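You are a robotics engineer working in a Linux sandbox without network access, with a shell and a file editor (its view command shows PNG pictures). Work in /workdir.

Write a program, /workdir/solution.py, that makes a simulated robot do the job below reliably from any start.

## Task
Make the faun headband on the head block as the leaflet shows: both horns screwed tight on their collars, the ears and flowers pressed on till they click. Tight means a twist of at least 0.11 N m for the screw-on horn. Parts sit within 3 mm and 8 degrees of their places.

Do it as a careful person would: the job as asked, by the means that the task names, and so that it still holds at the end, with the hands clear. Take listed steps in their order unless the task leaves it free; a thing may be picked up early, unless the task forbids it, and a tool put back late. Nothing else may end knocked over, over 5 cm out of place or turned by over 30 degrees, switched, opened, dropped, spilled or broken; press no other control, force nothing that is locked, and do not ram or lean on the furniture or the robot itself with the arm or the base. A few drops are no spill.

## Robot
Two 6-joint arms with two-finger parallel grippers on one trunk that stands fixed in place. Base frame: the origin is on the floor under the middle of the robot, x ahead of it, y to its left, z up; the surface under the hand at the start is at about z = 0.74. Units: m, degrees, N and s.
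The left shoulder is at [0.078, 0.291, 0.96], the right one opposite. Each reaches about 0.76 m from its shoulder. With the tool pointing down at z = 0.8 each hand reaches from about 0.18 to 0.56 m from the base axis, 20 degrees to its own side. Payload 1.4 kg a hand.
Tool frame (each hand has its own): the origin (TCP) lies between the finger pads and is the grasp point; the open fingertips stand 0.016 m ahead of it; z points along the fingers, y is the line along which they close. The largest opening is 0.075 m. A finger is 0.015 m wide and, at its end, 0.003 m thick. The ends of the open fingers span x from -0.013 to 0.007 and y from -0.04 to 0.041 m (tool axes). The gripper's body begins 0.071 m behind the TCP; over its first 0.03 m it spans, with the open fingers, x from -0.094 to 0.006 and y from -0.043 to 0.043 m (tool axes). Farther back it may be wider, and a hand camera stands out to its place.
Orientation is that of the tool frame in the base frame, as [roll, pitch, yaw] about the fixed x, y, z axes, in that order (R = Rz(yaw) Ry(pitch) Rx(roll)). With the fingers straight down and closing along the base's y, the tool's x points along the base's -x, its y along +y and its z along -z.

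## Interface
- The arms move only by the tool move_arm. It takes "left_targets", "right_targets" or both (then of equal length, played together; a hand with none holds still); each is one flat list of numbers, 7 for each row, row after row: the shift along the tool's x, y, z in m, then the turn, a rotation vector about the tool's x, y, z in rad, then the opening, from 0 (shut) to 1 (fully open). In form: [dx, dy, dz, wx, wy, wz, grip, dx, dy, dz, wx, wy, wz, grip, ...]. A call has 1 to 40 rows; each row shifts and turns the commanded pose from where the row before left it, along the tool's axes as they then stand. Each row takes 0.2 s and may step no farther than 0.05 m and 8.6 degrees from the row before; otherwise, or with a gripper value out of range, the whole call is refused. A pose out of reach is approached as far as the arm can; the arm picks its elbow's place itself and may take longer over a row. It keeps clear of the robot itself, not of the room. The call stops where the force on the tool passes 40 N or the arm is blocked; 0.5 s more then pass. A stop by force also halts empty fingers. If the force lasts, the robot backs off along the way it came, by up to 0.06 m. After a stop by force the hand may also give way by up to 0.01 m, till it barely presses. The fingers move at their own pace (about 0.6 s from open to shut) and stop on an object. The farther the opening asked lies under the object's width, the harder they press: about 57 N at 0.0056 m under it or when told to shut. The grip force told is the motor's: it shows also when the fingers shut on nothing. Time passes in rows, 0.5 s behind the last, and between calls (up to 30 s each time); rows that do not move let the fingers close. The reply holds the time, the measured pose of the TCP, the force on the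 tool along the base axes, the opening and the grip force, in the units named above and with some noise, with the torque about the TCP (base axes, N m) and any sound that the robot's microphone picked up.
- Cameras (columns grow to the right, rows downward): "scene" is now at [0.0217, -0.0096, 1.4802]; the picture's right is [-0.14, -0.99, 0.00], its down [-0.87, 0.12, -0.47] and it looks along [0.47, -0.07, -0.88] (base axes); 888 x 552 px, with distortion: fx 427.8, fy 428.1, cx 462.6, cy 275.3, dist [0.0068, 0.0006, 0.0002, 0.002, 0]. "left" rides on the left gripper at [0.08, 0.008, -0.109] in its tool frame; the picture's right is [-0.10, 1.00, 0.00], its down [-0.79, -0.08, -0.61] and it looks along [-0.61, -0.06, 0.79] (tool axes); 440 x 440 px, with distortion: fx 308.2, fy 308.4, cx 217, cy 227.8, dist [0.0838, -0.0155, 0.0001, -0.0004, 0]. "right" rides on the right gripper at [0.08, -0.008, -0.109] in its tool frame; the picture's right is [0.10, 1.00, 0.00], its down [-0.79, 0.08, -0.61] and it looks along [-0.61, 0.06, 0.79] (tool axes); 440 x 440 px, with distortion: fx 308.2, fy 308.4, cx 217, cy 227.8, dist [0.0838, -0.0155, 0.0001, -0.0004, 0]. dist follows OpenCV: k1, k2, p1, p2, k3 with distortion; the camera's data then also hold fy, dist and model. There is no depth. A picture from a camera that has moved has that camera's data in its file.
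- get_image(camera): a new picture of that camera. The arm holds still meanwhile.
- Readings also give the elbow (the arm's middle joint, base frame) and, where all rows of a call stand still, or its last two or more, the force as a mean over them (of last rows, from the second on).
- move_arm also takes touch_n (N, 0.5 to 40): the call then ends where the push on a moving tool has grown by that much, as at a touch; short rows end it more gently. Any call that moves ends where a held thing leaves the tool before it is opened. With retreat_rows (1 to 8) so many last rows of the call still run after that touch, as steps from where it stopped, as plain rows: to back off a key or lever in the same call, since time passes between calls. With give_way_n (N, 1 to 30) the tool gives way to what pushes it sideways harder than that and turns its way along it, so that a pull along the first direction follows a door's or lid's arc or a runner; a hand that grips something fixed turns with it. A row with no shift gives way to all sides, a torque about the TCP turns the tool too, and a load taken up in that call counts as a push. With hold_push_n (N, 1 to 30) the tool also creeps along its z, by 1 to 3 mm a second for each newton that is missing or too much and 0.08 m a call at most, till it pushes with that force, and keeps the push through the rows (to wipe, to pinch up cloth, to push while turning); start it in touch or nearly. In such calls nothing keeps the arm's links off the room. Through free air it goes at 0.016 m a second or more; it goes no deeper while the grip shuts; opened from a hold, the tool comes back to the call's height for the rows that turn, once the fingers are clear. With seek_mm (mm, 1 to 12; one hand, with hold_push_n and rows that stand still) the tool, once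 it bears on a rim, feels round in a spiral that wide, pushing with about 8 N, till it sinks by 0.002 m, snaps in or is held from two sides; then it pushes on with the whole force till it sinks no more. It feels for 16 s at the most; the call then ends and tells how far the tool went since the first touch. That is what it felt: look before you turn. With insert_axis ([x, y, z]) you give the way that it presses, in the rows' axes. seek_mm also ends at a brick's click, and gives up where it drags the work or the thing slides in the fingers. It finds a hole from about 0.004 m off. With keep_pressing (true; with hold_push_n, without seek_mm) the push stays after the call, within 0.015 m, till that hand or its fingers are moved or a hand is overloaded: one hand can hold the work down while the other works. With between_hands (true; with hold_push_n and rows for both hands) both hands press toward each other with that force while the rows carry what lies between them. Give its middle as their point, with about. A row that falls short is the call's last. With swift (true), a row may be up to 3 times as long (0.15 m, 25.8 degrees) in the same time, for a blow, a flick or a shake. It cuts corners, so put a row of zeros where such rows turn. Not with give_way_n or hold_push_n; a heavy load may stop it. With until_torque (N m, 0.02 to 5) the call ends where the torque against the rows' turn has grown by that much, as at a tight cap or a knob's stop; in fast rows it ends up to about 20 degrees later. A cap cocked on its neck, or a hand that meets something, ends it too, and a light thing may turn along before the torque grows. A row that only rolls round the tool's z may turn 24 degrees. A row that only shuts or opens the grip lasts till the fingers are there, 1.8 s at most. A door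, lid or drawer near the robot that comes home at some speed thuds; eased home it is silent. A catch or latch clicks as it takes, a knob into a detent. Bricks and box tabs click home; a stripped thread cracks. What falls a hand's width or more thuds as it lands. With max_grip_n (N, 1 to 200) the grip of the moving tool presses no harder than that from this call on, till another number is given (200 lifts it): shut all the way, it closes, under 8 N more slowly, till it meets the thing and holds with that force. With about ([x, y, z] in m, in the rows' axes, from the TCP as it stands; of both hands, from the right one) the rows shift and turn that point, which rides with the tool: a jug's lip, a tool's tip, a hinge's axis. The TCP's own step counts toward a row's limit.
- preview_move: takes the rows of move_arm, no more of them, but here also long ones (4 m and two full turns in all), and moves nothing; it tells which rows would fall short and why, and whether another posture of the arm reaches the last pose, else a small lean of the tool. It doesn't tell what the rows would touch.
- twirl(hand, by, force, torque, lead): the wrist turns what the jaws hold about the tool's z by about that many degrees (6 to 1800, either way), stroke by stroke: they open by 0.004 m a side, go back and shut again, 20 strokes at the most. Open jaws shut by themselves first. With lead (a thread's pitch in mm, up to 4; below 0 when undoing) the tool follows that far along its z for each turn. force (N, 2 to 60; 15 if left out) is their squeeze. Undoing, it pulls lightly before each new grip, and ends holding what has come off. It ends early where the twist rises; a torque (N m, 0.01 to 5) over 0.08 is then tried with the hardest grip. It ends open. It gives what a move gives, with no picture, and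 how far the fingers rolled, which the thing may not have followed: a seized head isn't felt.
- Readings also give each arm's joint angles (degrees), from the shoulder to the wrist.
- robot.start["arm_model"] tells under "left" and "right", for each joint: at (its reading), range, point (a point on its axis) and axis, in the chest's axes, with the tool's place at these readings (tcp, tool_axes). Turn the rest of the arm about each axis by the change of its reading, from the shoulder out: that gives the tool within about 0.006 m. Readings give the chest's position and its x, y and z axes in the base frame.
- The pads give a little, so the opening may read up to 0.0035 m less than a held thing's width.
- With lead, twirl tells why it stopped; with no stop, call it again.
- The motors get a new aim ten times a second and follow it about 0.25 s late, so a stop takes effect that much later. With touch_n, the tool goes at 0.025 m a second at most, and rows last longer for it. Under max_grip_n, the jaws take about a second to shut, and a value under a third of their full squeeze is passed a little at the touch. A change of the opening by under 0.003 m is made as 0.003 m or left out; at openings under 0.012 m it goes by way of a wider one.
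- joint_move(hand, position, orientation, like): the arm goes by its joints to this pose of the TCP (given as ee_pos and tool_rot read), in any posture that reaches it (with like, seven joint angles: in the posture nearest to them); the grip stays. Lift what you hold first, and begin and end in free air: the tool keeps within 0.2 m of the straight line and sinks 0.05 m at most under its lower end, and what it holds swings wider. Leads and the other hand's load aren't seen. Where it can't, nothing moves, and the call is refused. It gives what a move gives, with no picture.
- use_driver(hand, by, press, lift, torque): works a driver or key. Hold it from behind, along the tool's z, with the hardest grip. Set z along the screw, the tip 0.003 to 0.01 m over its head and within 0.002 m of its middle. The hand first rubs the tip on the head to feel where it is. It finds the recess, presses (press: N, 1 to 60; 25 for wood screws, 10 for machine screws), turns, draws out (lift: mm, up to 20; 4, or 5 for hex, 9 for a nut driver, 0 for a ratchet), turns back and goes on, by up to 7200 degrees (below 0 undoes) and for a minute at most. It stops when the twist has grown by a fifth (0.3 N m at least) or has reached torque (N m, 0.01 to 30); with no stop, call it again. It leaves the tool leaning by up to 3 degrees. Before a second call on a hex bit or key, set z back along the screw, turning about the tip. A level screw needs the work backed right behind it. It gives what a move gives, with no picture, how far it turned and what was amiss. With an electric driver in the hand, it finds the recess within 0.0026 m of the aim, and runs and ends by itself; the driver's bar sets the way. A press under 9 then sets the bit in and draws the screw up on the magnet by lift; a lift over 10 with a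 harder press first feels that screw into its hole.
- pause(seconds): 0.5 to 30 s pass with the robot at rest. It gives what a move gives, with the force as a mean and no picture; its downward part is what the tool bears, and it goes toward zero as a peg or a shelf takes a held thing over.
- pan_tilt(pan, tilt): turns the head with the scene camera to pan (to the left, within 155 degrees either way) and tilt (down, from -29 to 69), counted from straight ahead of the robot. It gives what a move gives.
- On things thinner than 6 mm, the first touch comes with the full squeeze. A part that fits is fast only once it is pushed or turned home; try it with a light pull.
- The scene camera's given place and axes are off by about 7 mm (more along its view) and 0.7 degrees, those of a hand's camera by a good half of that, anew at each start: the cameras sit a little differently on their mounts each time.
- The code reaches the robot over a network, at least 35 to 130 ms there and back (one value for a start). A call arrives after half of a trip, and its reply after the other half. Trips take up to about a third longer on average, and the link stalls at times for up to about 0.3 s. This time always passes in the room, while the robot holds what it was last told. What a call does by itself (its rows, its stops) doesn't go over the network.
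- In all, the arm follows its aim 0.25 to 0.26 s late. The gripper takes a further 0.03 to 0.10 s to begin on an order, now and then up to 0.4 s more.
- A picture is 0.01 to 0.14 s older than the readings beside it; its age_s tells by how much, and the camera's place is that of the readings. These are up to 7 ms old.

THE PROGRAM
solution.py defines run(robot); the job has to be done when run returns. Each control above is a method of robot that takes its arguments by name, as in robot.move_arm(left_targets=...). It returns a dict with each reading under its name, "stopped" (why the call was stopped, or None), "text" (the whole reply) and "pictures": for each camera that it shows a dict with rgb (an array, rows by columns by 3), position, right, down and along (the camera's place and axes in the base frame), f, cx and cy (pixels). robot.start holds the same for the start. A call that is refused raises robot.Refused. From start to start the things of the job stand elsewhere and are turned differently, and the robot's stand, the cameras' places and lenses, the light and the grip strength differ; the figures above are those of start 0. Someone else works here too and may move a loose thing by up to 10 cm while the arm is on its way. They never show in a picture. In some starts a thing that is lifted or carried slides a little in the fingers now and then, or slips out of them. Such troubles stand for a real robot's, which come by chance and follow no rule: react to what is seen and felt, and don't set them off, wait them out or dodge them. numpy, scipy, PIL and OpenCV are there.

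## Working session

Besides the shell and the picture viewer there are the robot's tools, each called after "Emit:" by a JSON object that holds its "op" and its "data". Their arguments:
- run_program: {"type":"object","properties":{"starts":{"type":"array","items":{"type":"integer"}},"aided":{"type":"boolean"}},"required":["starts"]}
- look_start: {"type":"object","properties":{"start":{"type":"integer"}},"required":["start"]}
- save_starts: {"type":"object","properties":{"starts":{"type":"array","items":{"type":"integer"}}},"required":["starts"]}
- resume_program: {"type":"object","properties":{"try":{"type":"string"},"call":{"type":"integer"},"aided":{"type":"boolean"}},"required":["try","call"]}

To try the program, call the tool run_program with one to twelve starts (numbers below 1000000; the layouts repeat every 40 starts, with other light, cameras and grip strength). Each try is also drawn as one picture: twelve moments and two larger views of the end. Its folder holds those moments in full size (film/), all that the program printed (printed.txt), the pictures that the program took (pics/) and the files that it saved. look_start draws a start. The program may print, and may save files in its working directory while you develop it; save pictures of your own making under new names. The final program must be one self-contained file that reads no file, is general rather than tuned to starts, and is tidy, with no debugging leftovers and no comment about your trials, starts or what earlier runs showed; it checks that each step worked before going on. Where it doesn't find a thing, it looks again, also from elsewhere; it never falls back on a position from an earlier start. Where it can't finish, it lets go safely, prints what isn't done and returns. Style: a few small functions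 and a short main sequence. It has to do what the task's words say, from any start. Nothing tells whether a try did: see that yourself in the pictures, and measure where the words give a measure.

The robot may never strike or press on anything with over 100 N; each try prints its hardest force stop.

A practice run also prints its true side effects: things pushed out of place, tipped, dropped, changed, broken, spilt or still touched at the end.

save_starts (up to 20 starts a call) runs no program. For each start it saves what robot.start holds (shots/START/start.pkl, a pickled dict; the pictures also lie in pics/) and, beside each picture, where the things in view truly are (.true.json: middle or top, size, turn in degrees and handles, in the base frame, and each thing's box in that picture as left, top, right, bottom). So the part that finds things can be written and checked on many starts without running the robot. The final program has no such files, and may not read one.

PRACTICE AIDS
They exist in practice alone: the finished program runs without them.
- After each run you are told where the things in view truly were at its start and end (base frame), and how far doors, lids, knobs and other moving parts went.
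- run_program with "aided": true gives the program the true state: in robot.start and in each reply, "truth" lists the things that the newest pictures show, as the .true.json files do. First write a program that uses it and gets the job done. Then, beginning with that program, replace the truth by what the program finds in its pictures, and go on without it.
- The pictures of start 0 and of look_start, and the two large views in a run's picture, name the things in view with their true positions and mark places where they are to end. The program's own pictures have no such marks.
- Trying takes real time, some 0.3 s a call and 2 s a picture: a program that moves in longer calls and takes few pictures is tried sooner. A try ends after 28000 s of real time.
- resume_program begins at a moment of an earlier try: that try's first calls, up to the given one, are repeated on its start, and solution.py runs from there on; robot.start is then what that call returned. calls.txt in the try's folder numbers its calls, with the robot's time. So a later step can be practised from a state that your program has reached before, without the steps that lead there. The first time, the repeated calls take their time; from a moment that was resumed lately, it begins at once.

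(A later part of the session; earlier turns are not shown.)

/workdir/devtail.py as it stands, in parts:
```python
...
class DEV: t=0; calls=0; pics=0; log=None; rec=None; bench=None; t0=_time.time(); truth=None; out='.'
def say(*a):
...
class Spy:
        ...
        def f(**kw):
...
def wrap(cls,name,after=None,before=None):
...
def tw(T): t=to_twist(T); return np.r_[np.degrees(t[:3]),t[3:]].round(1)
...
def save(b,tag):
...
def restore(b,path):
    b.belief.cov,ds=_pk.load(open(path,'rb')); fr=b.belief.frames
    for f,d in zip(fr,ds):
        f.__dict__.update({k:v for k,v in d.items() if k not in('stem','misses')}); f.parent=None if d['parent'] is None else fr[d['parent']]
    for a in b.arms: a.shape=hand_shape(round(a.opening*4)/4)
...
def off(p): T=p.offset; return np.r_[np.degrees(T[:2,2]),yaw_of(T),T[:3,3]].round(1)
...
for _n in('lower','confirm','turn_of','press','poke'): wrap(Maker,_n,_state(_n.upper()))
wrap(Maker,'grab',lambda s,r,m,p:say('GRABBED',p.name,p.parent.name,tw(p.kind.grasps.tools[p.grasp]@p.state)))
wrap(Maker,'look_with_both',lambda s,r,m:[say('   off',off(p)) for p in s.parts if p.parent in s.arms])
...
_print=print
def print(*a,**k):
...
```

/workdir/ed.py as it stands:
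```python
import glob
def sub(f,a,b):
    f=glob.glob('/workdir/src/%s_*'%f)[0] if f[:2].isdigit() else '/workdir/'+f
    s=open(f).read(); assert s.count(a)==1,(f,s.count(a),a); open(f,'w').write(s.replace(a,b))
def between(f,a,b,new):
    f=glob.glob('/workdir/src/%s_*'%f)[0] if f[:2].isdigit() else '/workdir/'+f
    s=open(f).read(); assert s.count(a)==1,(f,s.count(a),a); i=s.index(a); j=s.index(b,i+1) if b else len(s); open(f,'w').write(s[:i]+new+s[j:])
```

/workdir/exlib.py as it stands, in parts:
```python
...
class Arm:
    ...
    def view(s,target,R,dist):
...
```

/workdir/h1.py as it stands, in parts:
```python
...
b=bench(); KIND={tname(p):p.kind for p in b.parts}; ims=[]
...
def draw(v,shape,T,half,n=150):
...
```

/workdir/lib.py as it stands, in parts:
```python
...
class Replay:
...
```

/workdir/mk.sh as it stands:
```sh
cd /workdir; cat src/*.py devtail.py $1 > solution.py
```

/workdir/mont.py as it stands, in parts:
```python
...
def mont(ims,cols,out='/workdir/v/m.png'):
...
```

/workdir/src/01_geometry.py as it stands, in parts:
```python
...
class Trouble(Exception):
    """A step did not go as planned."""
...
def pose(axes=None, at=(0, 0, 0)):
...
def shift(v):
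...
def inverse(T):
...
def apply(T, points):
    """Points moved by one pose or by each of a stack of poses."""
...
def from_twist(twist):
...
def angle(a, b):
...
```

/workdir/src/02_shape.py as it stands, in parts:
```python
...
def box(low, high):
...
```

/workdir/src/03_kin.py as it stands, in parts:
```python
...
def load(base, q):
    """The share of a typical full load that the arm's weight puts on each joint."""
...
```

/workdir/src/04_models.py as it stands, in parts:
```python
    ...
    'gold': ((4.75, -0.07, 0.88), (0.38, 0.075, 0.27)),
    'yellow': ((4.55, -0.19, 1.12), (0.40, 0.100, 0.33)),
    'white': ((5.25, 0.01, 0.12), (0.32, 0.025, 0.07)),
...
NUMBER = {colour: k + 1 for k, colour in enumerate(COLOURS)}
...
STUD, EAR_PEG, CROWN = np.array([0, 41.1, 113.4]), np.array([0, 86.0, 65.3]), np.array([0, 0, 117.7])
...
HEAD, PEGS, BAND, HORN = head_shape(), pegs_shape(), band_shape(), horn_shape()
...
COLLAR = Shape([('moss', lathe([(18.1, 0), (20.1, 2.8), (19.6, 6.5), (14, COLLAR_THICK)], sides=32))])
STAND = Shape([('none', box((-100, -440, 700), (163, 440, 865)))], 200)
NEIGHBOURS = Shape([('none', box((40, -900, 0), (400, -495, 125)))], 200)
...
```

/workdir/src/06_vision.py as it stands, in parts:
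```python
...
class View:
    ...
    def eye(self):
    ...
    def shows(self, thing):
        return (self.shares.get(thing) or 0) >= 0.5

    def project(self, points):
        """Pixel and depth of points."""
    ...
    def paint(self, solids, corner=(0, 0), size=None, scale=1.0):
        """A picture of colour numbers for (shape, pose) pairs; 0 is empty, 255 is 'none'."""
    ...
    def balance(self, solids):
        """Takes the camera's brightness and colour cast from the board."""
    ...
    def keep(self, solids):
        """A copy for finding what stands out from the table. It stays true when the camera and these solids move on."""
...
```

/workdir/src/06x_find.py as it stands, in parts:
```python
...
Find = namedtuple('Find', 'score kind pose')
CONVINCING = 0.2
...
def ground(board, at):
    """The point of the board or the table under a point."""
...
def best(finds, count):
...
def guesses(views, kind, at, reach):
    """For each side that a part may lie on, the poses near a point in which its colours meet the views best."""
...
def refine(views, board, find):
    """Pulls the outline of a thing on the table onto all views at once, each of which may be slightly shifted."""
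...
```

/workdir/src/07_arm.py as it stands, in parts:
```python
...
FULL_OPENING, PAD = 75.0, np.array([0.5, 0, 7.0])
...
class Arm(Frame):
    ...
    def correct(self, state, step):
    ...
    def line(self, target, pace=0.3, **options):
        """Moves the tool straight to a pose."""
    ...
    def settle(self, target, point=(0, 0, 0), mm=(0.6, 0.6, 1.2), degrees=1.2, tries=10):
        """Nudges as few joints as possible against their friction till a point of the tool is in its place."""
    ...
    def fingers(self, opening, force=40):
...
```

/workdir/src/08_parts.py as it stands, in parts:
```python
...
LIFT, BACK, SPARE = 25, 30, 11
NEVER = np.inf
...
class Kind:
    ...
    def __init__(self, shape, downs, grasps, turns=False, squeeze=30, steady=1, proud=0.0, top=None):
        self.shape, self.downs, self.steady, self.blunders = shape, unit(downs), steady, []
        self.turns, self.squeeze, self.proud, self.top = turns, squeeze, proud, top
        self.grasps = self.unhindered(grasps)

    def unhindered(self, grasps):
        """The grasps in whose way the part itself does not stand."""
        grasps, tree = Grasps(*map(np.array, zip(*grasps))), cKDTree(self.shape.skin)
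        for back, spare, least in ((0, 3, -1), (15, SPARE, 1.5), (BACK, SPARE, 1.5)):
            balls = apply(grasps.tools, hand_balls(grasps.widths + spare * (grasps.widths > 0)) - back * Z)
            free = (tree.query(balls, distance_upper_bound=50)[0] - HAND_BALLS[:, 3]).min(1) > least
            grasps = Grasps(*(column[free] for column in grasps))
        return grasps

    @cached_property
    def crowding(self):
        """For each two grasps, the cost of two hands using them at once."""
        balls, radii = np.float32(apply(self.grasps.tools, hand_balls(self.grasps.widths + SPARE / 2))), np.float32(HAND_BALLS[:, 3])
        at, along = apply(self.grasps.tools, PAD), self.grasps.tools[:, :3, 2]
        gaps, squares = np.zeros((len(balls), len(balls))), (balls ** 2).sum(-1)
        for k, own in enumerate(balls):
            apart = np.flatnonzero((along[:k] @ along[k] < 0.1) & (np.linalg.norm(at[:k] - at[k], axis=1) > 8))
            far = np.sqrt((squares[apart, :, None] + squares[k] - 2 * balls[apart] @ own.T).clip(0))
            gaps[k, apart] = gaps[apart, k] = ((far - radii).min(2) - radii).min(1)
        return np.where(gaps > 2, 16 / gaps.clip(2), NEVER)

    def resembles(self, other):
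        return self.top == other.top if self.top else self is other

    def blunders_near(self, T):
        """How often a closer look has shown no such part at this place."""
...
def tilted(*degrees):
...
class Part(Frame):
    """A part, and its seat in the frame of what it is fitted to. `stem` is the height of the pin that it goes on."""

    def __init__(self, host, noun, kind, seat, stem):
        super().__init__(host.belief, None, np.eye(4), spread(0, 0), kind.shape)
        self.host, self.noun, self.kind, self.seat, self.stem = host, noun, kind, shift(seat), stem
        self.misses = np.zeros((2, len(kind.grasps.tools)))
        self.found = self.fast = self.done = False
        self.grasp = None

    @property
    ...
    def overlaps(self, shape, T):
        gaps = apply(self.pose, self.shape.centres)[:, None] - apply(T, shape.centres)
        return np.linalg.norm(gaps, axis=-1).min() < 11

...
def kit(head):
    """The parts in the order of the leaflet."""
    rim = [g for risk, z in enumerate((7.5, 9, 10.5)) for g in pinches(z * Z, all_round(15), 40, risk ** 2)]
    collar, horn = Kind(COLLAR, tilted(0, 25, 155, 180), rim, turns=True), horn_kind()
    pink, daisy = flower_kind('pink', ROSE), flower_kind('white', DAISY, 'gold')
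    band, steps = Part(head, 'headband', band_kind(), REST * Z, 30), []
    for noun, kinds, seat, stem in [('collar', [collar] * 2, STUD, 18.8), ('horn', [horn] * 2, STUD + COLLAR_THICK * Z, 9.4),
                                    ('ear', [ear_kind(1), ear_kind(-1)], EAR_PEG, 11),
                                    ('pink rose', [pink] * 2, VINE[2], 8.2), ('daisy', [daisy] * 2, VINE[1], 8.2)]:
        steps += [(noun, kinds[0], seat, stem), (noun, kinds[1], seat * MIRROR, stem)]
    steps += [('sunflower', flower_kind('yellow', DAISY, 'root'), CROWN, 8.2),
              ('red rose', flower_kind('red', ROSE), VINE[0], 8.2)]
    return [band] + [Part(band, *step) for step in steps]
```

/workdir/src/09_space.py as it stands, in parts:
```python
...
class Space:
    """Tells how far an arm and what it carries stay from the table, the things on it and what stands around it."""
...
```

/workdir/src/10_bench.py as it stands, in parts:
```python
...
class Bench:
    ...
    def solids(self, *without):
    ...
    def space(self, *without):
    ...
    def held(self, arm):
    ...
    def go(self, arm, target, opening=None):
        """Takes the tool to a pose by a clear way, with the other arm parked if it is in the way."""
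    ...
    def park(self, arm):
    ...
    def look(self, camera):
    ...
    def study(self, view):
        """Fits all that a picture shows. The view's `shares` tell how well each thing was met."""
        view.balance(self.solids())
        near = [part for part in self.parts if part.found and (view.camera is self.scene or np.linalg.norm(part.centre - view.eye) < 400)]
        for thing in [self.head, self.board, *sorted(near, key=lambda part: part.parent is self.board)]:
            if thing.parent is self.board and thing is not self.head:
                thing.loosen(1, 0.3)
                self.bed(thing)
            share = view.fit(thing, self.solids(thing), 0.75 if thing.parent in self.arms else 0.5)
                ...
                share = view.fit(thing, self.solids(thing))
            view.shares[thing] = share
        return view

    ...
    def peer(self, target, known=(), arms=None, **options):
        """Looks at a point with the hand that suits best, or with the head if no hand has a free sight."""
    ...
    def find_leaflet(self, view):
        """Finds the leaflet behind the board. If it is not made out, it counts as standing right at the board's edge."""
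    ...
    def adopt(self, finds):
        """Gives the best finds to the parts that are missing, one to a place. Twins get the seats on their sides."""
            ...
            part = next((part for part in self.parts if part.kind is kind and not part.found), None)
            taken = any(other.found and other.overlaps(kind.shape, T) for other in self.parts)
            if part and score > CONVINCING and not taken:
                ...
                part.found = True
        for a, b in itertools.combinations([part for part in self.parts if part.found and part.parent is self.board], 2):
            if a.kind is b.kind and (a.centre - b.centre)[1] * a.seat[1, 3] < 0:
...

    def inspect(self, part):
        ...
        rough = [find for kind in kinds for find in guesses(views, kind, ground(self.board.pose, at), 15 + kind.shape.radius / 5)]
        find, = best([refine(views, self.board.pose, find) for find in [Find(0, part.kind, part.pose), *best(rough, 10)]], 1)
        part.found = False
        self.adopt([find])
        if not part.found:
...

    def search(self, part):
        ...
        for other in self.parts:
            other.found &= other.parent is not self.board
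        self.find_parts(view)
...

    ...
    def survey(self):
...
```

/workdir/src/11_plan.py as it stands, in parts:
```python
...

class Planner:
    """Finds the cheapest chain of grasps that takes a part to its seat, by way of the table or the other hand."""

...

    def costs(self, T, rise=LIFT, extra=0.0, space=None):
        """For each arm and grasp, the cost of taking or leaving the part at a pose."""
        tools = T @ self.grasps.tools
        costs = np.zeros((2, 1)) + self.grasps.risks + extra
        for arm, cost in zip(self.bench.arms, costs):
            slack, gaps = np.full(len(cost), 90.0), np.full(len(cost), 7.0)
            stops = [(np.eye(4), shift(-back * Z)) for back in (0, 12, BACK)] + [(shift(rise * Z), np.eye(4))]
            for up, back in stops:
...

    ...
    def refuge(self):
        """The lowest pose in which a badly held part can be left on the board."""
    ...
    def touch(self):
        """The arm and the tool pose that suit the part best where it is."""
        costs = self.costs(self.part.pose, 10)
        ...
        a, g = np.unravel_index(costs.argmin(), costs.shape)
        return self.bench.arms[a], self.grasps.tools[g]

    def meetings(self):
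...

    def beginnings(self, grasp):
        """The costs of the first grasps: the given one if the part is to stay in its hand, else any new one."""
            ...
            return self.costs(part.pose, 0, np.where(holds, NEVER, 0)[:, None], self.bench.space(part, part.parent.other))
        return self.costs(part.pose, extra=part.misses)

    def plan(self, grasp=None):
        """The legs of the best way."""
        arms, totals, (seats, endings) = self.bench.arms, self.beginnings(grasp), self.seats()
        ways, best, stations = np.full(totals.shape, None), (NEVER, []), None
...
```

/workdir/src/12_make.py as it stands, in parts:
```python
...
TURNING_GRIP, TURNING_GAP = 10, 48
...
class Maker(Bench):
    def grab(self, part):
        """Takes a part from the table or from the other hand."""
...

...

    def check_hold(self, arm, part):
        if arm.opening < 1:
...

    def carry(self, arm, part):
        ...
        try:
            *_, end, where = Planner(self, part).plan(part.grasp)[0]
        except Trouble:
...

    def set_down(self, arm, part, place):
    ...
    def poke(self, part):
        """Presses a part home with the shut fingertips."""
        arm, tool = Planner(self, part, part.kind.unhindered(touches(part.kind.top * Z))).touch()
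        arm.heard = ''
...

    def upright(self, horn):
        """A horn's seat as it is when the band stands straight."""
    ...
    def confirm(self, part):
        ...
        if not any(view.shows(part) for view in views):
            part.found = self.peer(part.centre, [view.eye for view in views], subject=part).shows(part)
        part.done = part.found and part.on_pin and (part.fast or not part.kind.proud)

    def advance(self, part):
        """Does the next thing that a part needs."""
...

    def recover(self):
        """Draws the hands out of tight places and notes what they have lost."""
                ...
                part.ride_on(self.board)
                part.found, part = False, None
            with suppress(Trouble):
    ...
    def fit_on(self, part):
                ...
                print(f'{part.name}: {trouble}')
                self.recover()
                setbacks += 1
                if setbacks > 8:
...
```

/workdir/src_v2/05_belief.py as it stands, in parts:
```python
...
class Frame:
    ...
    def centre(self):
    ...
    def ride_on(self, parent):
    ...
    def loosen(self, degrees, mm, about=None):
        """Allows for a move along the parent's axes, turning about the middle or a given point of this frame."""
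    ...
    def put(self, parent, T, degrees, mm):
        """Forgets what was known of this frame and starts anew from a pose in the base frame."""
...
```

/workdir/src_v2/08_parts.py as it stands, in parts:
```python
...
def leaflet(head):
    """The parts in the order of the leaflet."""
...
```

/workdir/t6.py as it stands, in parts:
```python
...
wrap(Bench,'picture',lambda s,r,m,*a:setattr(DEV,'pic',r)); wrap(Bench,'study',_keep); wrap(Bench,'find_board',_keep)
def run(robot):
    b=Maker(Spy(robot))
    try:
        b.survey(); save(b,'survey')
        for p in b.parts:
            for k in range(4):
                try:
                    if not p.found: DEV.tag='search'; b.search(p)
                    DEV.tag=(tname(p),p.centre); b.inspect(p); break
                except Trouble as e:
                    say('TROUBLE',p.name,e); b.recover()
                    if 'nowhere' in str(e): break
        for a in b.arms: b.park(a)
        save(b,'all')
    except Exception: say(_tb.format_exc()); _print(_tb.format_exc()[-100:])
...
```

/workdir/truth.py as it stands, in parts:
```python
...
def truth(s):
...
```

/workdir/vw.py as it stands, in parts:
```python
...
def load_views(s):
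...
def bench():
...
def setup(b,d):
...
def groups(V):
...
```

View /workdir/v/m.png

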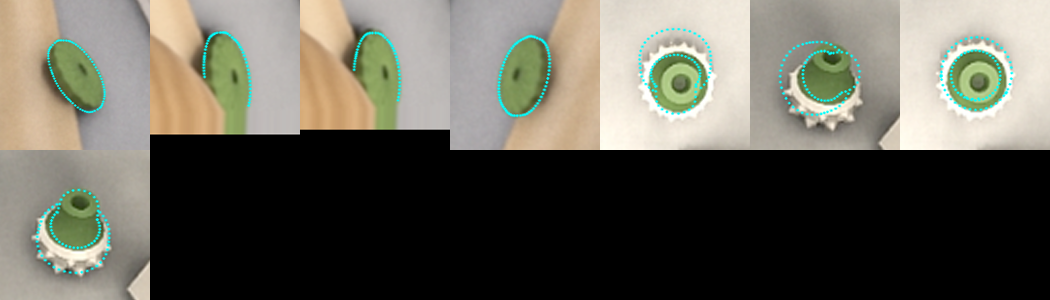

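```bash
cd /workdir && cat > e.py <<'E'
from ed import *
between('10',"            taken = any(","        for a, b in itertools.comb",'''            rivals = [other for other in self.parts if other.found and other.overlaps(kind.shape, T)]
            if part and score > max([CONVINCING, *(other.found for other in rivals)]):
                for other in rivals:
                    other.found = 0
                part.put(self.board, T, 3, 2.5)
                part.found = score
''')
sub('10',"        part.found = False\n","        part.found = 0\n")
sub('10',"other.found &= other","other.found *= other")
sub('10',"*best(rough, 10)]","*rough]")
sub('08',"        self.found = self.fast = self.done = False\n        self.grasp = None\n","        self.found, self.grasp, self.fast, self.done = 0, None, False, False\n")
sub('08','''`stem` is the height of the pin that it goes on."""''','''

    `stem` is the height of the pin that it goes on; `found` tells how surely it has been made out.
    """''')
sub('08',"fitted to. \n","fitted to.\n")
sub('08',"apply(self.pose, self.shape.centres)[:, None] - apply(T, shape.centres)","apply(self.pose, [self.shape.centre, *self.shape.centres])[:, None] - apply(T, [shape.centre, *shape.centres])")
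sub('12',"part.found = self.peer(","part.found *= self.peer(")
sub('12',"part.found, part = False, None","part.found, part = 0, None")
E
python e.py; cat > c4.py <<'E'
from h1 import *
def ck(s): restore(b,sorted(glob.glob(f'runs/020_start{s}/ck*.pkl'),key=lambda f:int(f.split('ck')[-1][:-4]))[-1]); return load_views(s)
if __name__=='__main__':
  from truth import truth
  for n in ('collar','rose','daisy','sunfl','vine'): print(n,[(s,t['tilt']) for s in range(40) for t in truth(s) if n in t['name'] and t.get('tilt',0)>5])
  for s in range(12,24):
    ck(s); print(s,[(p.noun,round(angle(p.pose[:3,2],Z))) for p in b.parts if (p.kind.turns or p is b.band) and p.found and angle(p.pose[:3,2],Z)>8],end='; ')
  V=ck(16); views=[]
  for d in [d for d in V if isinstance(d['tag'],tuple) and d['tag'][1][0]>600][:2]:
    v=setup(b,d); v.camera.tint[1:]=0.01,0; v.balance(b.solids()); views.append(v.keep(b.solids()))
  for n in('white daisy','yellow sunflower'):
    kind=KIND[n]; G=guesses(views,kind,ground(b.board.pose,d['tag'][1]),18); print([(round(float(g.score),2),round(float(f.score),2),round(angle(f.pose[:3,2],Z))) for g in G for f in [refine(views,b.board.pose,g)]])
E
python c4.py
```

```text
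collar [(6, 23), (6, 19), (7, 16), (8, 16), (9, 16), (10, 17), (12, 25), (14, 25), (16, 19), (20, 16), (21, 24), (21, 28), (22, 28), (25, 18), (31, 16), (32, 19), (33, 19), (34, 21), (35, 25), (37, 28), (38, 17), (39, 29)]
rose [(9, 62), (13, 63), (14, 62), (15, 88), (17, 62), (18, 62), (23, 88), (23, 88), (25, 88), (38, 88), (39, 64)]
daisy [(4, 62), (16, 180), (30, 62), (32, 137), (34, 65)]
sunfl [(4, 180), (15, 88), (24, 88), (25, 88), (31, 88)]
vine []
12 [('collar', 21), ('daisy', 58)]
13 [('red rose', 62)]
14 [('collar', 25), ('pink rose', 62)]
15 [('pink rose', 89), ('sunflower', 83)]
16 [('pink rose', 68)]
17 [('pink rose', 61)]
18 [('pink rose', 60)]
19 [('pink rose', 63)]
20 []
21 [('collar', 28), ('collar', 24)]
22 []
23 [('collar', 12), ('pink rose', 73), ('pink rose', 64)]
[(-0.01, 0.07, 6), (0.13, 0.1, 57), (0.13, 0.11, 59), (0.23, 0.15, 100), (0.23, 0.18, 102), (0.27, 0.16, 139), (0.27, 0.19, 141), (0.2, 0.16, 173)]
[(-0.02, 0.06, 15), (0.17, 0.14, 59), (0.17, 0.13, 59), (0.23, 0.11, 97), (0.23, 0.14, 95), (0.24, 0.17, 138), (0.24, 0.15, 140), (0.22, 0.25, 173)]
```

```bash
cd /workdir && cat > c5.py <<'E'
from c4 import *
px={'scene':[],'hand':[]}
for s in range(12,24):
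    V=ck(s); p=b.parts[11]
    for d in [V[0]]+[d for d in V if isinstance(d['tag'],tuple) and 'sunfl' in d['tag'][0]][-2:]:
        v=setup(b,d); v.balance(b.solids()); k=v.keep(b.solids(p)); f=refine([k],b.board.pose,best(guesses([k],p.kind,ground(b.board.pose,p.centre),8),1)[0])
        m=cv2.erode(np.uint8(v.paint([(p.shape,f.pose)])==NUMBER['yellow']),np.ones((2,2)))>0
        if m.sum()>5: px['scene' if d['cam']=='scene' else 'hand'].append(np.percentile((v.tones-v.camera.tint)[m],[25,50,75],axis=0))
    for p in b.parts[7:]:
        if angle(p.pose[:3,2],Z)>40:
            for d in [d for d in V if isinstance(d['tag'],tuple) and np.linalg.norm(d['tag'][1]-p.centre)<25][-2:]: ims.append(draw(setup(b,d).keep(b.solids(p)),p.shape,p.pose,25))
for k,v in px.items(): print(k,np.mean(v,0).T,np.std(v,0)[1])
mont(ims,8)
E
python c5.py
```

```text
scene [[ 4.41  4.53  4.61]
 [-0.19 -0.16 -0.12]
 [ 0.94  1.07  1.16]] [0.06 0.02 0.04]
hand [[ 4.31  4.49  4.66]
 [-0.27 -0.23 -0.17]
 [ 1.07  1.22  1.36]] [0.1  0.03 0.06]
```

View /workdir/v/m.png

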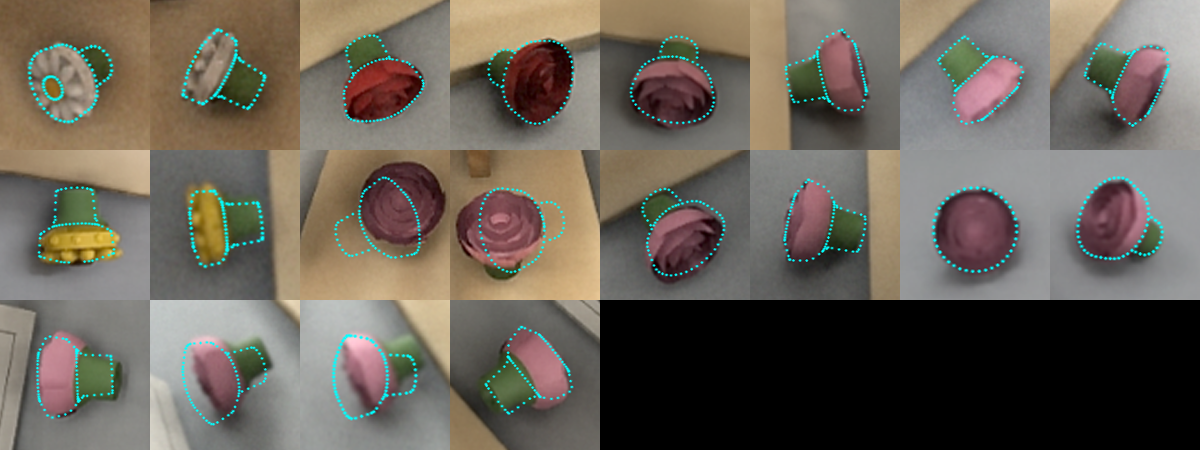

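```bash
cd /workdir && cat > e.py <<'E'
from ed import *
sub('04',"'yellow': ((4.55, -0.19, 1.12), (0.40, 0.100, 0.33))","'yellow': ((4.50, -0.20, 1.17), (0.38, 0.090, 0.23))")
sub('08',"tilted(0, 25, 155, 180), rim","tilted(0, 22), rim")
sub('06',"        return (self.shares.get(thing) or 0) >= 0.5\n","        return self.shares.get(thing, 0) >= 0.5\n\n    def denies(self, thing):\n        return self.shares.get(thing, 1) < 0.5\n")
sub('10',"            view.shares[thing] = share\n","            if share is not None:\n                view.shares[thing] = share\n")
sub('10',"            other.found *= other.parent is not self.board\n","            if other.parent is self.board and view.denies(other):\n                other.found = 0\n")
E
python e.py; cat > lay.py <<'E'
# layouts.pkl: for each start the board, head, leaflet and the poses of the parts
from h1 import *
try: L=pickle.load(open('layouts.pkl','rb'))
except Exception: L={}
for s in map(int,sys.argv[1:]):
    V=load_views(s); d=[d for d in V if d['cam']=='scene'][0]
    if s<12:
        for p in b.parts: p.found=0
        v=setup(b,d); b.belief.cov*=0; b.find_leaflet(v); F=[Find(sc,KIND[k[1]],T) for k,(T,sc) in FITS.items() if k[0]==s]
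    else:
        restore(b,sorted(glob.glob(f'runs/02*_start{s}/ck*.pkl'),key=lambda f:int(f.split('ck')[-1][:-4]))[-1]); F=[Find(.21,p.kind,p.pose) for p in b.parts if p.found]; B=b.board.pose
        for p in b.parts: p.found=0
        for k,ds in groups(V).items():
            views=[setup(b,d).keep(b.solids()) for d in ds[:2]]; kind=KIND[k[0]]
            F+=[f._replace(pose=B@inverse(b.board.pose)@f.pose) for f in best([refine(views,b.board.pose,f) for f in best(guesses(views,kind,ground(b.board.pose,np.array(k[1:])),15+kind.shape.radius/5),8)],1)]
        b.board.state=B
    b.adopt(F); L[s]=dict(board=b.board.state,leaflet=b.leaflet.state,parts=[(p.found,p.state,p.seat) for p in b.parts]); print(s,[p.name for p in b.parts if not p.found],end=' ')
pickle.dump(L,open('layouts.pkl','wb'))
E
cat > cov.py <<'E'
from lib import *
L=pickle.load(open('layouts.pkl','rb')); b=Maker(Replay('008'))
def layout(s,k):
    d=L[s]; b.board.state=d['board']; b.leaflet.state=d['leaflet']
    for a in b.arms: a.read=np.radians([55*a.sign,0,90,75,0,0]); a.correct(0*a.state,np.zeros(42))
    for i,(p,(f,T,seat)) in enumerate(zip(b.parts,d['parts'])):
        p.seat=seat; p.found,p.parent,p.state=(1,p.host,seat) if i<k else (f,b.board,T)
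    return b.parts[k]
if __name__=='__main__':
  for s in range(int(sys.argv[1]),int(sys.argv[2])):
    out=[]
    for k in range(13):
        p=layout(s,k)
        if not p.found: continue
        P=Planner(b,p); c=P.costs(p.pose).min(); tag=f'{k}:{p.noun} {(p.centre-b.board.pose[:3,3])[:2].round()} t{angle(p.pose[:3,2],Z):.0f}'
        if c==NEVER: out.append('NOGRASP '+tag); continue
        if len(sys.argv)>3:
            try: legs=P.plan()
            except Trouble: out.append('NOPLAN '+tag); continue
            out.append(''.join(l.where[0] for l in legs))
        if c>8: out.append(f'tight{c:.0f} '+tag)
    print(s,b.board.pose[:2,3].round(),*out,flush=True)
E
python lay.py $(seq 0 23); echo; python cov.py 0 24
```

```text
0 []
1 []
2 ['left daisy']
3 []
4 []
5 []
6 []
7 []
8 []
9 []
10 []
11 []
12 []
13 []
14 []
15 []
16 ['left daisy']
17 []
18 []
19 []
20 []
21 []
22 ['right collar']
23 []

0 [476. -30.]
1 [392. -24.] NOGRASP 2:collar [ -29. -359.] t179
2 [485.  84.] NOGRASP 2:collar [ 122. -170.] t179
3 [481. 135.] NOGRASP 3:horn [ 136. -167.] t80 NOGRASP 6:ear [ -37. -139.] t101 NOGRASP 8:pink rose [121.   9.] t1
4 [489.  67.]
5 [335. 122.] NOGRASP 1:collar [-118. -126.] t179 NOGRASP 5:ear [-113.  168.] t91
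6 [377. -34.] NOGRASP 2:collar [-148. -203.] t157
7 [489. 129.] NOGRASP 1:collar [ 128. -302.] t179 NOGRASP 2:collar [-148. -218.] t166
8 [335. -74.] NOGRASP 2:collar [-153.  -35.] t165
9 [423. 123.] NOGRASP 1:collar [138.  23.] t153 NOGRASP 2:collar [-149. -199.] t165
10 [418. -33.] NOGRASP 2:collar [-149.  149.] t165
11 [430. -19.]
12 [420.  22.] NOGRASP 3:horn [132.  66.] t79
13 [471.  38.]
14 [393. -27.]
15 [384. -69.]
16 [435.  71.] NOGRASP 6:ear [-117. -432.] t107
17 [369.  79.]
18 [522.  28.] NOGRASP 3:horn [  49. -208.] t95 NOGRASP 8:pink rose [213. 244.] t60
19 [470.  28.] NOGRASP 5:ear [144. 322.] t112 NOGRASP 12:red rose [ -2. 111.] t1
20 [492.  69.]
21 [475.  35.] NOGRASP 11:sunflower [148. -39.] t4
22 [522. -32.]
23 [376.  71.]
```

```bash
cd /workdir && TH=0.3 python h1.py 0 12 collar | tr '\n' ';'; python lay.py $(seq 0 11) >/dev/null; cat > cov2.py <<'E'
from cov import *
for s in range(24):
    for k in range(13):
        p=layout(s,k)
        if not p.found: continue
        P=Planner(b,p)
        if P.costs(p.pose).min()<NEVER: continue
        W={'mounted':b.parts[:k],'loose':b.parts[k:],'parts':b.parts,'leaflet':[b.leaflet],'head':[b.head]+b.parts[:k],'pegs':[b.board]}
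        r={n:P.costs(p.pose,space=b.space(p,*b.arms,*w)).min() for n,w in W.items()}
        r['table']=P.costs(p.pose,space=Space(b.board.pose@shift(-4*Z),b.solids(p,*b.arms))).min()
        r['stand']=P.costs(p.pose,space=Space(b.board.pose,[x for x in b.solids(p,*b.arms) if x[0] is not STAND])).min()
        r['all']=P.costs(p.pose,space=Space(b.board.pose@shift(-400*Z),[(HORN,np.eye(4))])).min()
        print(s,k,p.noun,p.centre.round(),(p.centre-b.board.pose[:3,3])[:2].round(),p.pose[:3,2],{n:round(c) for n,c in r.items() if c<NEVER})
E
python cov2.py
```

```text
0 1.00 0.92;1 0.98 0.94;2 0.85 0.96;3 0.88 0.85;4 0.99 0.95;5 0.89 0.89;6 0.98 0.96;7 0.88 0.92;8 0.89 0.98;9 0.88 0.94;10 0.88 0.95;11 0.93 0.94 0.98;3 3 horn [617. -32. 761.] [ 136. -167.] [-0.75 -0.64  0.17] {'table': 4, 'all': 1}
3 6 ear [444.  -4. 756.] [ -37. -139.] [-0.5   0.85 -0.19] {'mounted': 3, 'parts': 3, 'head': 2, 'all': 1}
3 8 pink rose [602. 144. 760.] [121.   9.] [-0.02  0.    1.  ] {'head': 1, 'all': 1}
5 5 ear [222. 289. 754.] [-113.  168.] [ 0.94  0.35 -0.01] {'head': 4, 'stand': 3, 'all': 1}
8 2 collar [ 181. -109.  751.] [-154.  -35.] [-0.28  0.01  0.96] {'head': 6, 'stand': 2, 'all': 1}
12 3 horn [553.  88. 759.] [132.  66.] [-0.89 -0.42  0.19] {'head': 1, 'all': 1}
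16 6 ear [ 318. -361.  745.] [-117. -432.] [ 0.4  -0.87 -0.28] {'table': 3, 'stand': 3, 'all': 1}
18 3 horn [ 571. -180.  758.] [  49. -208.] [ 0.27  0.96 -0.09] {'loose': 1, 'parts': 1, 'table': 4, 'all': 1}
18 8 pink rose [736. 272. 746.] [213. 244.] [-0.77  0.4   0.5 ] {'pegs': 4, 'all': 1}
19 5 ear [614. 350. 749.] [144. 322.] [ 0.78 -0.51 -0.37] {'all': 1}
19 12 red rose [468. 139. 761.] [ -2. 111.] [0.02 0.   1.  ] {'mounted': 1, 'parts': 1, 'head': 1, 'all': 1}
21 11 sunflower [623.  -3. 750.] [148. -39.] [-0.04 -0.05  1.  ] {'head': 1, 'table': 2, 'all': 1}
```

```bash
cd /workdir && cat > e.py <<'E'
from ed import *
sub('08',"    @cached_property\n    def crowding",'''    @cached_property
    def askew(self):
        """Slanted and shallow grasps, for a part that lies awkwardly."""
        skews = [(shift(PAD - back * Z) @ from_twist([*np.radians([x, 0, z]), 0, 0, 0]) @ shift(-PAD), (x * x + z * z) / 100 + back / 2)
                 for x, z in lattice((26, 26), 13) for back in (0, 3.5) if np.hypot(x, z) < 30]
        return self.unhindered((tool @ skew, width, risk + more, 0) for tool, width, risk, _ in zip(*self.grasps) for skew, more in skews)

    @cached_property
    def crowding''')
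E
python e.py; cat > cov2.py <<'E'
from cov import *
for s in range(int(sys.argv[1]),int(sys.argv[2])):
    for k in range(13):
        p=layout(s,k)
        if not p.found or Planner(b,p).costs(p.pose).min()<NEVER: continue
        t0=time.time(); P=Planner(b,p,p.kind.askew); c=P.costs(p.pose); a,g=np.unravel_index(c.argmin(),c.shape)
        print(s,k,p.noun,(p.centre-b.board.pose[:3,3])[:2].round(),c.shape[1],(c<NEVER).sum(),c.min().round(1),'risk',P.grasps.risks[g].round(1),'w',P.grasps.widths[g],(p.pose@P.grasps.tools[g])[:3,1:3].T.ravel(),f'{time.time()-t0:.0f}s')
        if c.min()<NEVER: continue
        W={'mounted':b.parts[:k],'loose':b.parts[k:],'leaflet':[b.leaflet],'head':[b.head]+b.parts[:k],'pegs':[b.board]}
        r={n:P.costs(p.pose,space=b.space(p,*b.arms,*w)).min() for n,w in W.items()}
        print('     ',{n:round(c) for n,c in r.items() if c<NEVER})
E
python cov2.py 0 24
```

```text
3 3 horn [ 136. -167.] 9070 30 4.7 risk 3.4 w 32 [-0.36  0.84  0.41  0.51  0.54 -0.67] 7s
3 6 ear [ -37. -139.] 11043 48 5.5 risk 3.3 w 22 [-0.64  0.77 -0.04  0.56  0.44 -0.7 ] 4s
3 8 pink rose [121.   9.] 26142 31 4.6 risk 1.7 w 27 [-0.96  0.16 -0.21  0.1  -0.53 -0.84] 5s
5 5 ear [-113.  168.] 11054 3 10.2 risk 8.3 w 37 [ 0.79  0.58 -0.21 -0.21 -0.06 -0.98] 4s
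8 2 collar [-154.  -35.] 69105 0 inf risk 8.4 w 40 [ 0.71  0.23  0.66  0.67  0.04 -0.74] 13s
      {'head': 3}
12 3 horn [132.  66.] 9070 0 inf risk 3.4 w 32 [-0.47  0.87  0.17  0.61  0.45 -0.65] 0s
      {'mounted': 6, 'leaflet': 4, 'head': 1}
16 6 ear [-117. -432.] 11043 49 3.6 risk 2.1 w 22 [-0.59  0.78  0.22  0.14  0.36 -0.92] 0s
18 3 horn [  49. -208.] 9070 31 5.8 risk 4.8 w 23 [-0.8   0.55 -0.24  0.45  0.29 -0.85] 0s
18 8 pink rose [213. 244.] 26142 5 8.5 risk 5.1 w 27 [ 0.15  0.99 -0.02  0.7  -0.12 -0.71] 0s
19 5 ear [144. 322.] 11054 3 4.9 risk 3.3 w 22 [-0.73  0.65  0.2   0.27  0.55 -0.79] 0s
19 12 red rose [ -2. 111.] 26142 43 4.4 risk 1.7 w 27 [-0.97  0.11  0.21 -0.24 -0.49 -0.84] 6s
21 11 sunflower [148. -39.] 27288 33 5.6 risk 3.4 w 27 [-0.56  0.81  0.18  0.54  0.53 -0.66] 5s
```

```bash
cd /workdir && cat > c2.py <<'E'
from h1 import *
V=load_views(8); S=[d for d in V if isinstance(d['tag'],tuple) and d['tag'][1][0]<200][:6]
for d in S:
    v=setup(b,d); im=(255*(v.rgb[:,:,::-1]/255)**.6).astype(np.uint8).copy()
    for z in(865,840,740):
        uv,dz=v.project(np.array([(163,y,z) for y in range(-440,441,10)]))
        for p in uv[dz>10]: cv2.circle(im,tuple(p.astype(int)),1,(255,255,0),-1)
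    ims.append(np.ascontiguousarray(im[::-1,::-1])); print(d['cam'],v.eye.round())
mont(ims,3)
E
python c2.py
```

```text
left [198. 376. 948.]
right [266.  85. 855.]
left [ 175.  267. 1059.]
right [323.  29. 923.]
right [ 212. -164. 1051.]
right [ 268. -381.  865.]
```

View /workdir/v/m.png

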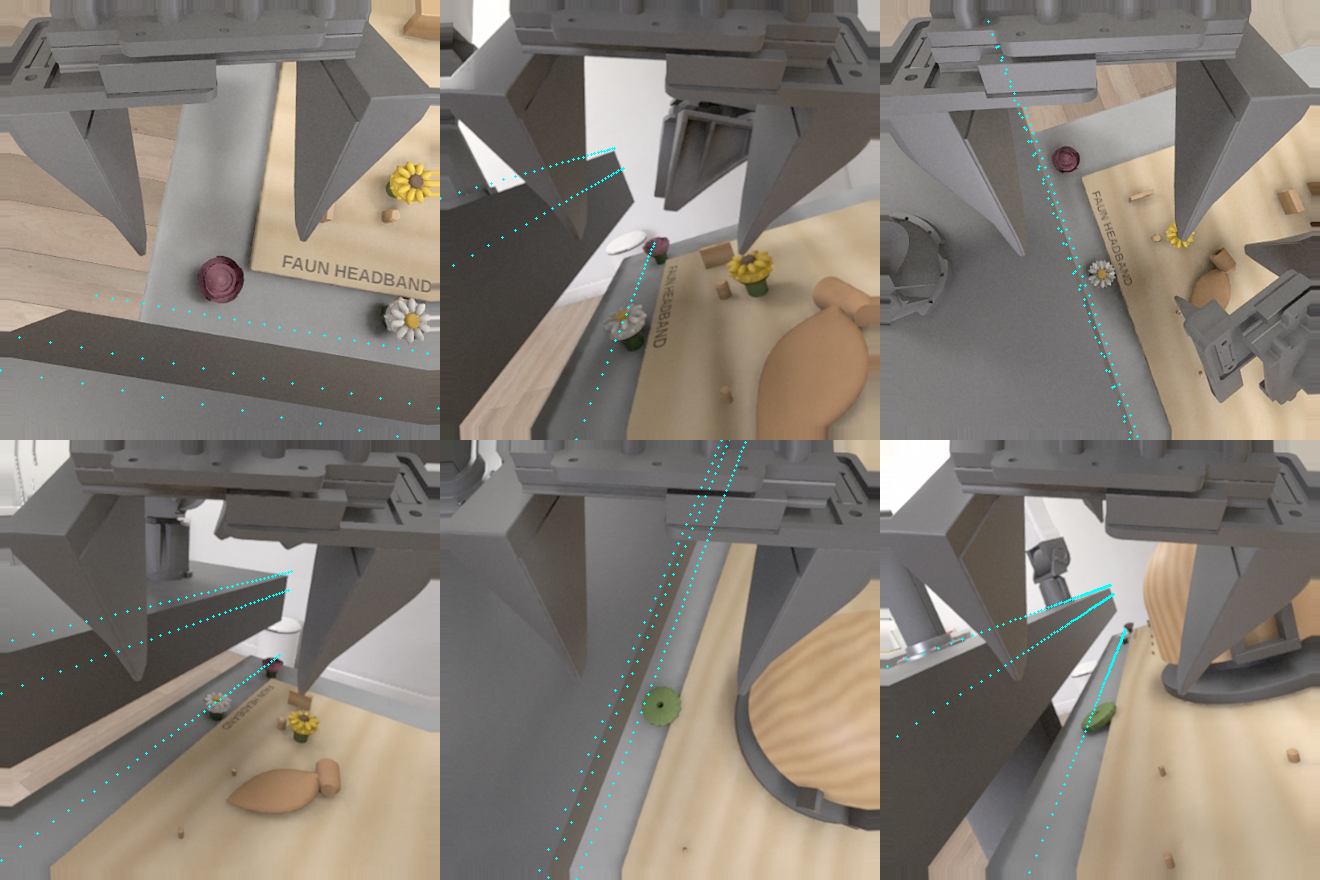

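```bash
cd /workdir && cat > e.py <<'E'
from ed import *
sub('04',"box((-100, -440, 700), (163, 440, 865))","box((-100, -440, 795), (161, 440, 865))")
sub('08',"        self.misses = np.zeros((2, len(kind.grasps.tools)))\n        self.found, self.grasp, self.fast, self.done = 0, None, False, False\n","        self.found, self.fast, self.done, self.mishaps = 0, False, False, []\n")
sub('11',"        costs = np.zeros((2, 1)) + self.grasps.risks + extra\n","""        costs = np.zeros((2, 1)) + self.grasps.risks + extra
        for mishap in self.part.mishaps:
            costs += (6 - apart(tools, mishap) / 15).clip(0)
""")
sub('11',"class Planner:",'''def apart(tools, tool):
    """How far the hand has to move between tool poses."""
    corners = box((-60, -40, -60), (20, 40, 0))
    return np.linalg.norm(apply(tools, corners) - apply(tool, corners), axis=-1).mean(-1)


class Planner:''')
sub('11','''"""The arm and the tool pose that suit the part best where it is."""''','''"""The arm and the grasp that suit the part best where it is."""''')
sub('11',"        return self.bench.arms[a], self.grasps.tools[g]\n",'''        return self.bench.arms[a], self.grasps.tools[g], self.grasps.widths[g]

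    def first_grasp(self):
        try:
            arm, g, *_ = self.plan()[0]
        except Trouble:
            if self.part.parent in self.bench.arms:
                raise
            return Planner(self.bench, self.part, self.part.kind.askew).touch()
        return arm, self.grasps.tools[g], self.grasps.widths[g]
''')
between('11',"    def beginnings(","            self.grasps = self",'''    def beginnings(self, keep):
        """The costs of the first grasps: the present one if it is kept, else any new one."""
        part, holds = self.part, np.array([self.part.parent is arm for arm in self.bench.arms])
        if keep:
            grasp = (apart(self.grasps.tools, inverse(part.state)) + abs(self.grasps.widths - part.parent.opening)).argmin()
''')
sub('11',"self.costs(part.pose, extra=part.misses)","self.costs(part.pose)")
sub('11',"def plan(self, grasp=None):","def plan(self, keep=False):")
sub('11',"self.beginnings(grasp)","self.beginnings(keep)")
sub('08',"            apart = np.flatnonzero(","            facing = np.flatnonzero(")
s=open('src/08_parts.py').read().replace('squares[apart','squares[facing').replace('balls[apart]','balls[facing]').replace('gaps[k, apart] = gaps[apart, k]','gaps[k, facing] = gaps[facing, k]'); open('src/08_parts.py','w').write(s)
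between('12',"    def grab(self","    def check_hold",'''    def pinch(self, arm, part, tool, width, force):
        self.go(arm, part.pose @ tool @ shift(-BACK * Z), width + SPARE)
        if not self.look(arm.camera).shows(part) and part.parent is self.board:
            raise Trouble('it is not where it was')
        arm.line(part.pose @ tool @ shift(-3 * Z))
        self.look(arm.camera)
        arm.settle(part.pose @ tool, PAD, (1, 1, 0.7), 2, 5)
        arm.fingers(0, force)
        if not max(width - 7, 1) < arm.opening < width + 5:
            self.let_go(arm, width)
            raise Trouble('the fingers missed it')

    def grab(self, part):
        """Takes a part from the table or from the other hand."""
        (arm, tool, width), giver = Planner(self, part).first_grasp(), part.parent
        self.pinch(arm, part, tool, width, part.kind.squeeze)
        part.ride_on(arm)
        part.state = shift(-Y * apply(part.state @ tool, PAD)) @ part.state
        part.loosen(3, 1)
        if giver is arm.other:
            self.let_go(giver)
            arm.line(arm.pose @ shift(-BACK * Z))
            self.park(giver)
        else:
            arm.line(shift(LIFT * Z) @ arm.pose)
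        self.check_hold(arm, part)

    def let_go(self, arm, width=None):
        arm.fingers((width or arm.opening + 1.5) + SPARE)
        arm.line(arm.pose @ shift(-BACK * Z))

''')
sub('12',".plan(part.grasp)[0]",".plan(keep=True)[0]")
sub('12',"        arm, tool = Planner(","        arm, tool, _ = Planner(")
sub('12',"    def advance(self, part):",'''    def straighten(self):
        """Sets the band upright in its rests, by a horn."""
        band = self.band
        for horn in [part for part in self.parts if part.shape is HORN] * 3:
            self.peer(band.centre, [self.peer(band.centre, subject=band).eye], subject=band)
            if np.linalg.norm(apply(band.offset, CROWN) - CROWN) < 2:
                return
            try:
                arm, tool, width = Planner(self, horn).touch()
                self.pinch(arm, horn, tool, width, TURNING_GRIP)
                target = self.upright(horn) @ horn.offset @ tool
                arm.line(target, 0.1)
                arm.settle(target, PAD, tries=4)
                band.state = band.seat
                band.loosen((0.5, 3, 1), 0.5, np.zeros(3))
                self.let_go(arm)
            except Trouble:
                self.recover()
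        raise Trouble('the headband does not stand straight')

    def advance(self, part):''')
sub('12',"                self.recover()\n                setbacks += 1","                part.mishaps += [arm.pose for arm in self.arms]\n                self.recover()\n                setbacks += 1")
open('src/12_make.py','a').write('''
    def clear_away(self):
        """Sets down what the hands still hold and takes them out of the way."""
        for arm in self.arms:
            with suppress(Trouble):
                if part := self.held(arm):
                    self.set_down(arm, part, Planner(self, part).refuge())
                self.park(arm)
''')
open('src/13_run.py','w').write('''

def run(robot):
    maker = Maker(robot)
    try:
        maker.survey()
        for part in maker.parts:
            maker.fit_on(part)
        maker.straighten()
        print('The faun headband is made.')
    except Trouble as trouble:
        print(f'Not finished: {trouble}. Still to fit:', ', '.join(part.name for part in maker.parts if not part.done) or 'nothing')
    maker.clear_away()
''')
sub('devtail.py',"wrap(Maker,'grab',lambda s,r,m,p:say('GRABBED',p.name,p.parent.name,tw(p.kind.grasps.tools[p.grasp]@p.state)))","""wrap(Maker,'pinch',None,lambda s,a,p,tool,*x:setattr(DEV,'tool',tool))
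wrap(Maker,'grab',lambda s,r,m,p:say('GRABBED',p.name,p.parent.name,tw(DEV.tool@p.state)))
wrap(Planner,'touch',lambda s,r,m:say('TOUCH',s.part.name,r[0].name,r[2],r[1][:3,1:3].T.ravel()))
wrap(Maker,'survey',lambda s,r,m:save(s,'survey')); wrap(Maker,'fit_on',lambda s,r,m,p:save(s,p.name+' cpu %d'%_time.process_time()))
wrap(Maker,'straighten',lambda s,r,m:say('STRAIGHT',off(s.band),[off(p)[5] for p in s.parts]))""")
sub('devtail.py',"not in('stem','misses')","not in('stem',)")
E
python e.py; cat > t4.py <<'E'
_run=run
def run(robot):
    try: _run(Spy(robot))
    except Exception: say(_tb.format_exc()); _print(_tb.format_exc()[-100:])
E
sh mk.sh t4.py; python cov.py 0 2 plan
```

```text
0 [476. -30.] s s s tts ts aas tas s s s s s s
1 [392. -24.] ts s s ts ts tas aas s s s s s s
```

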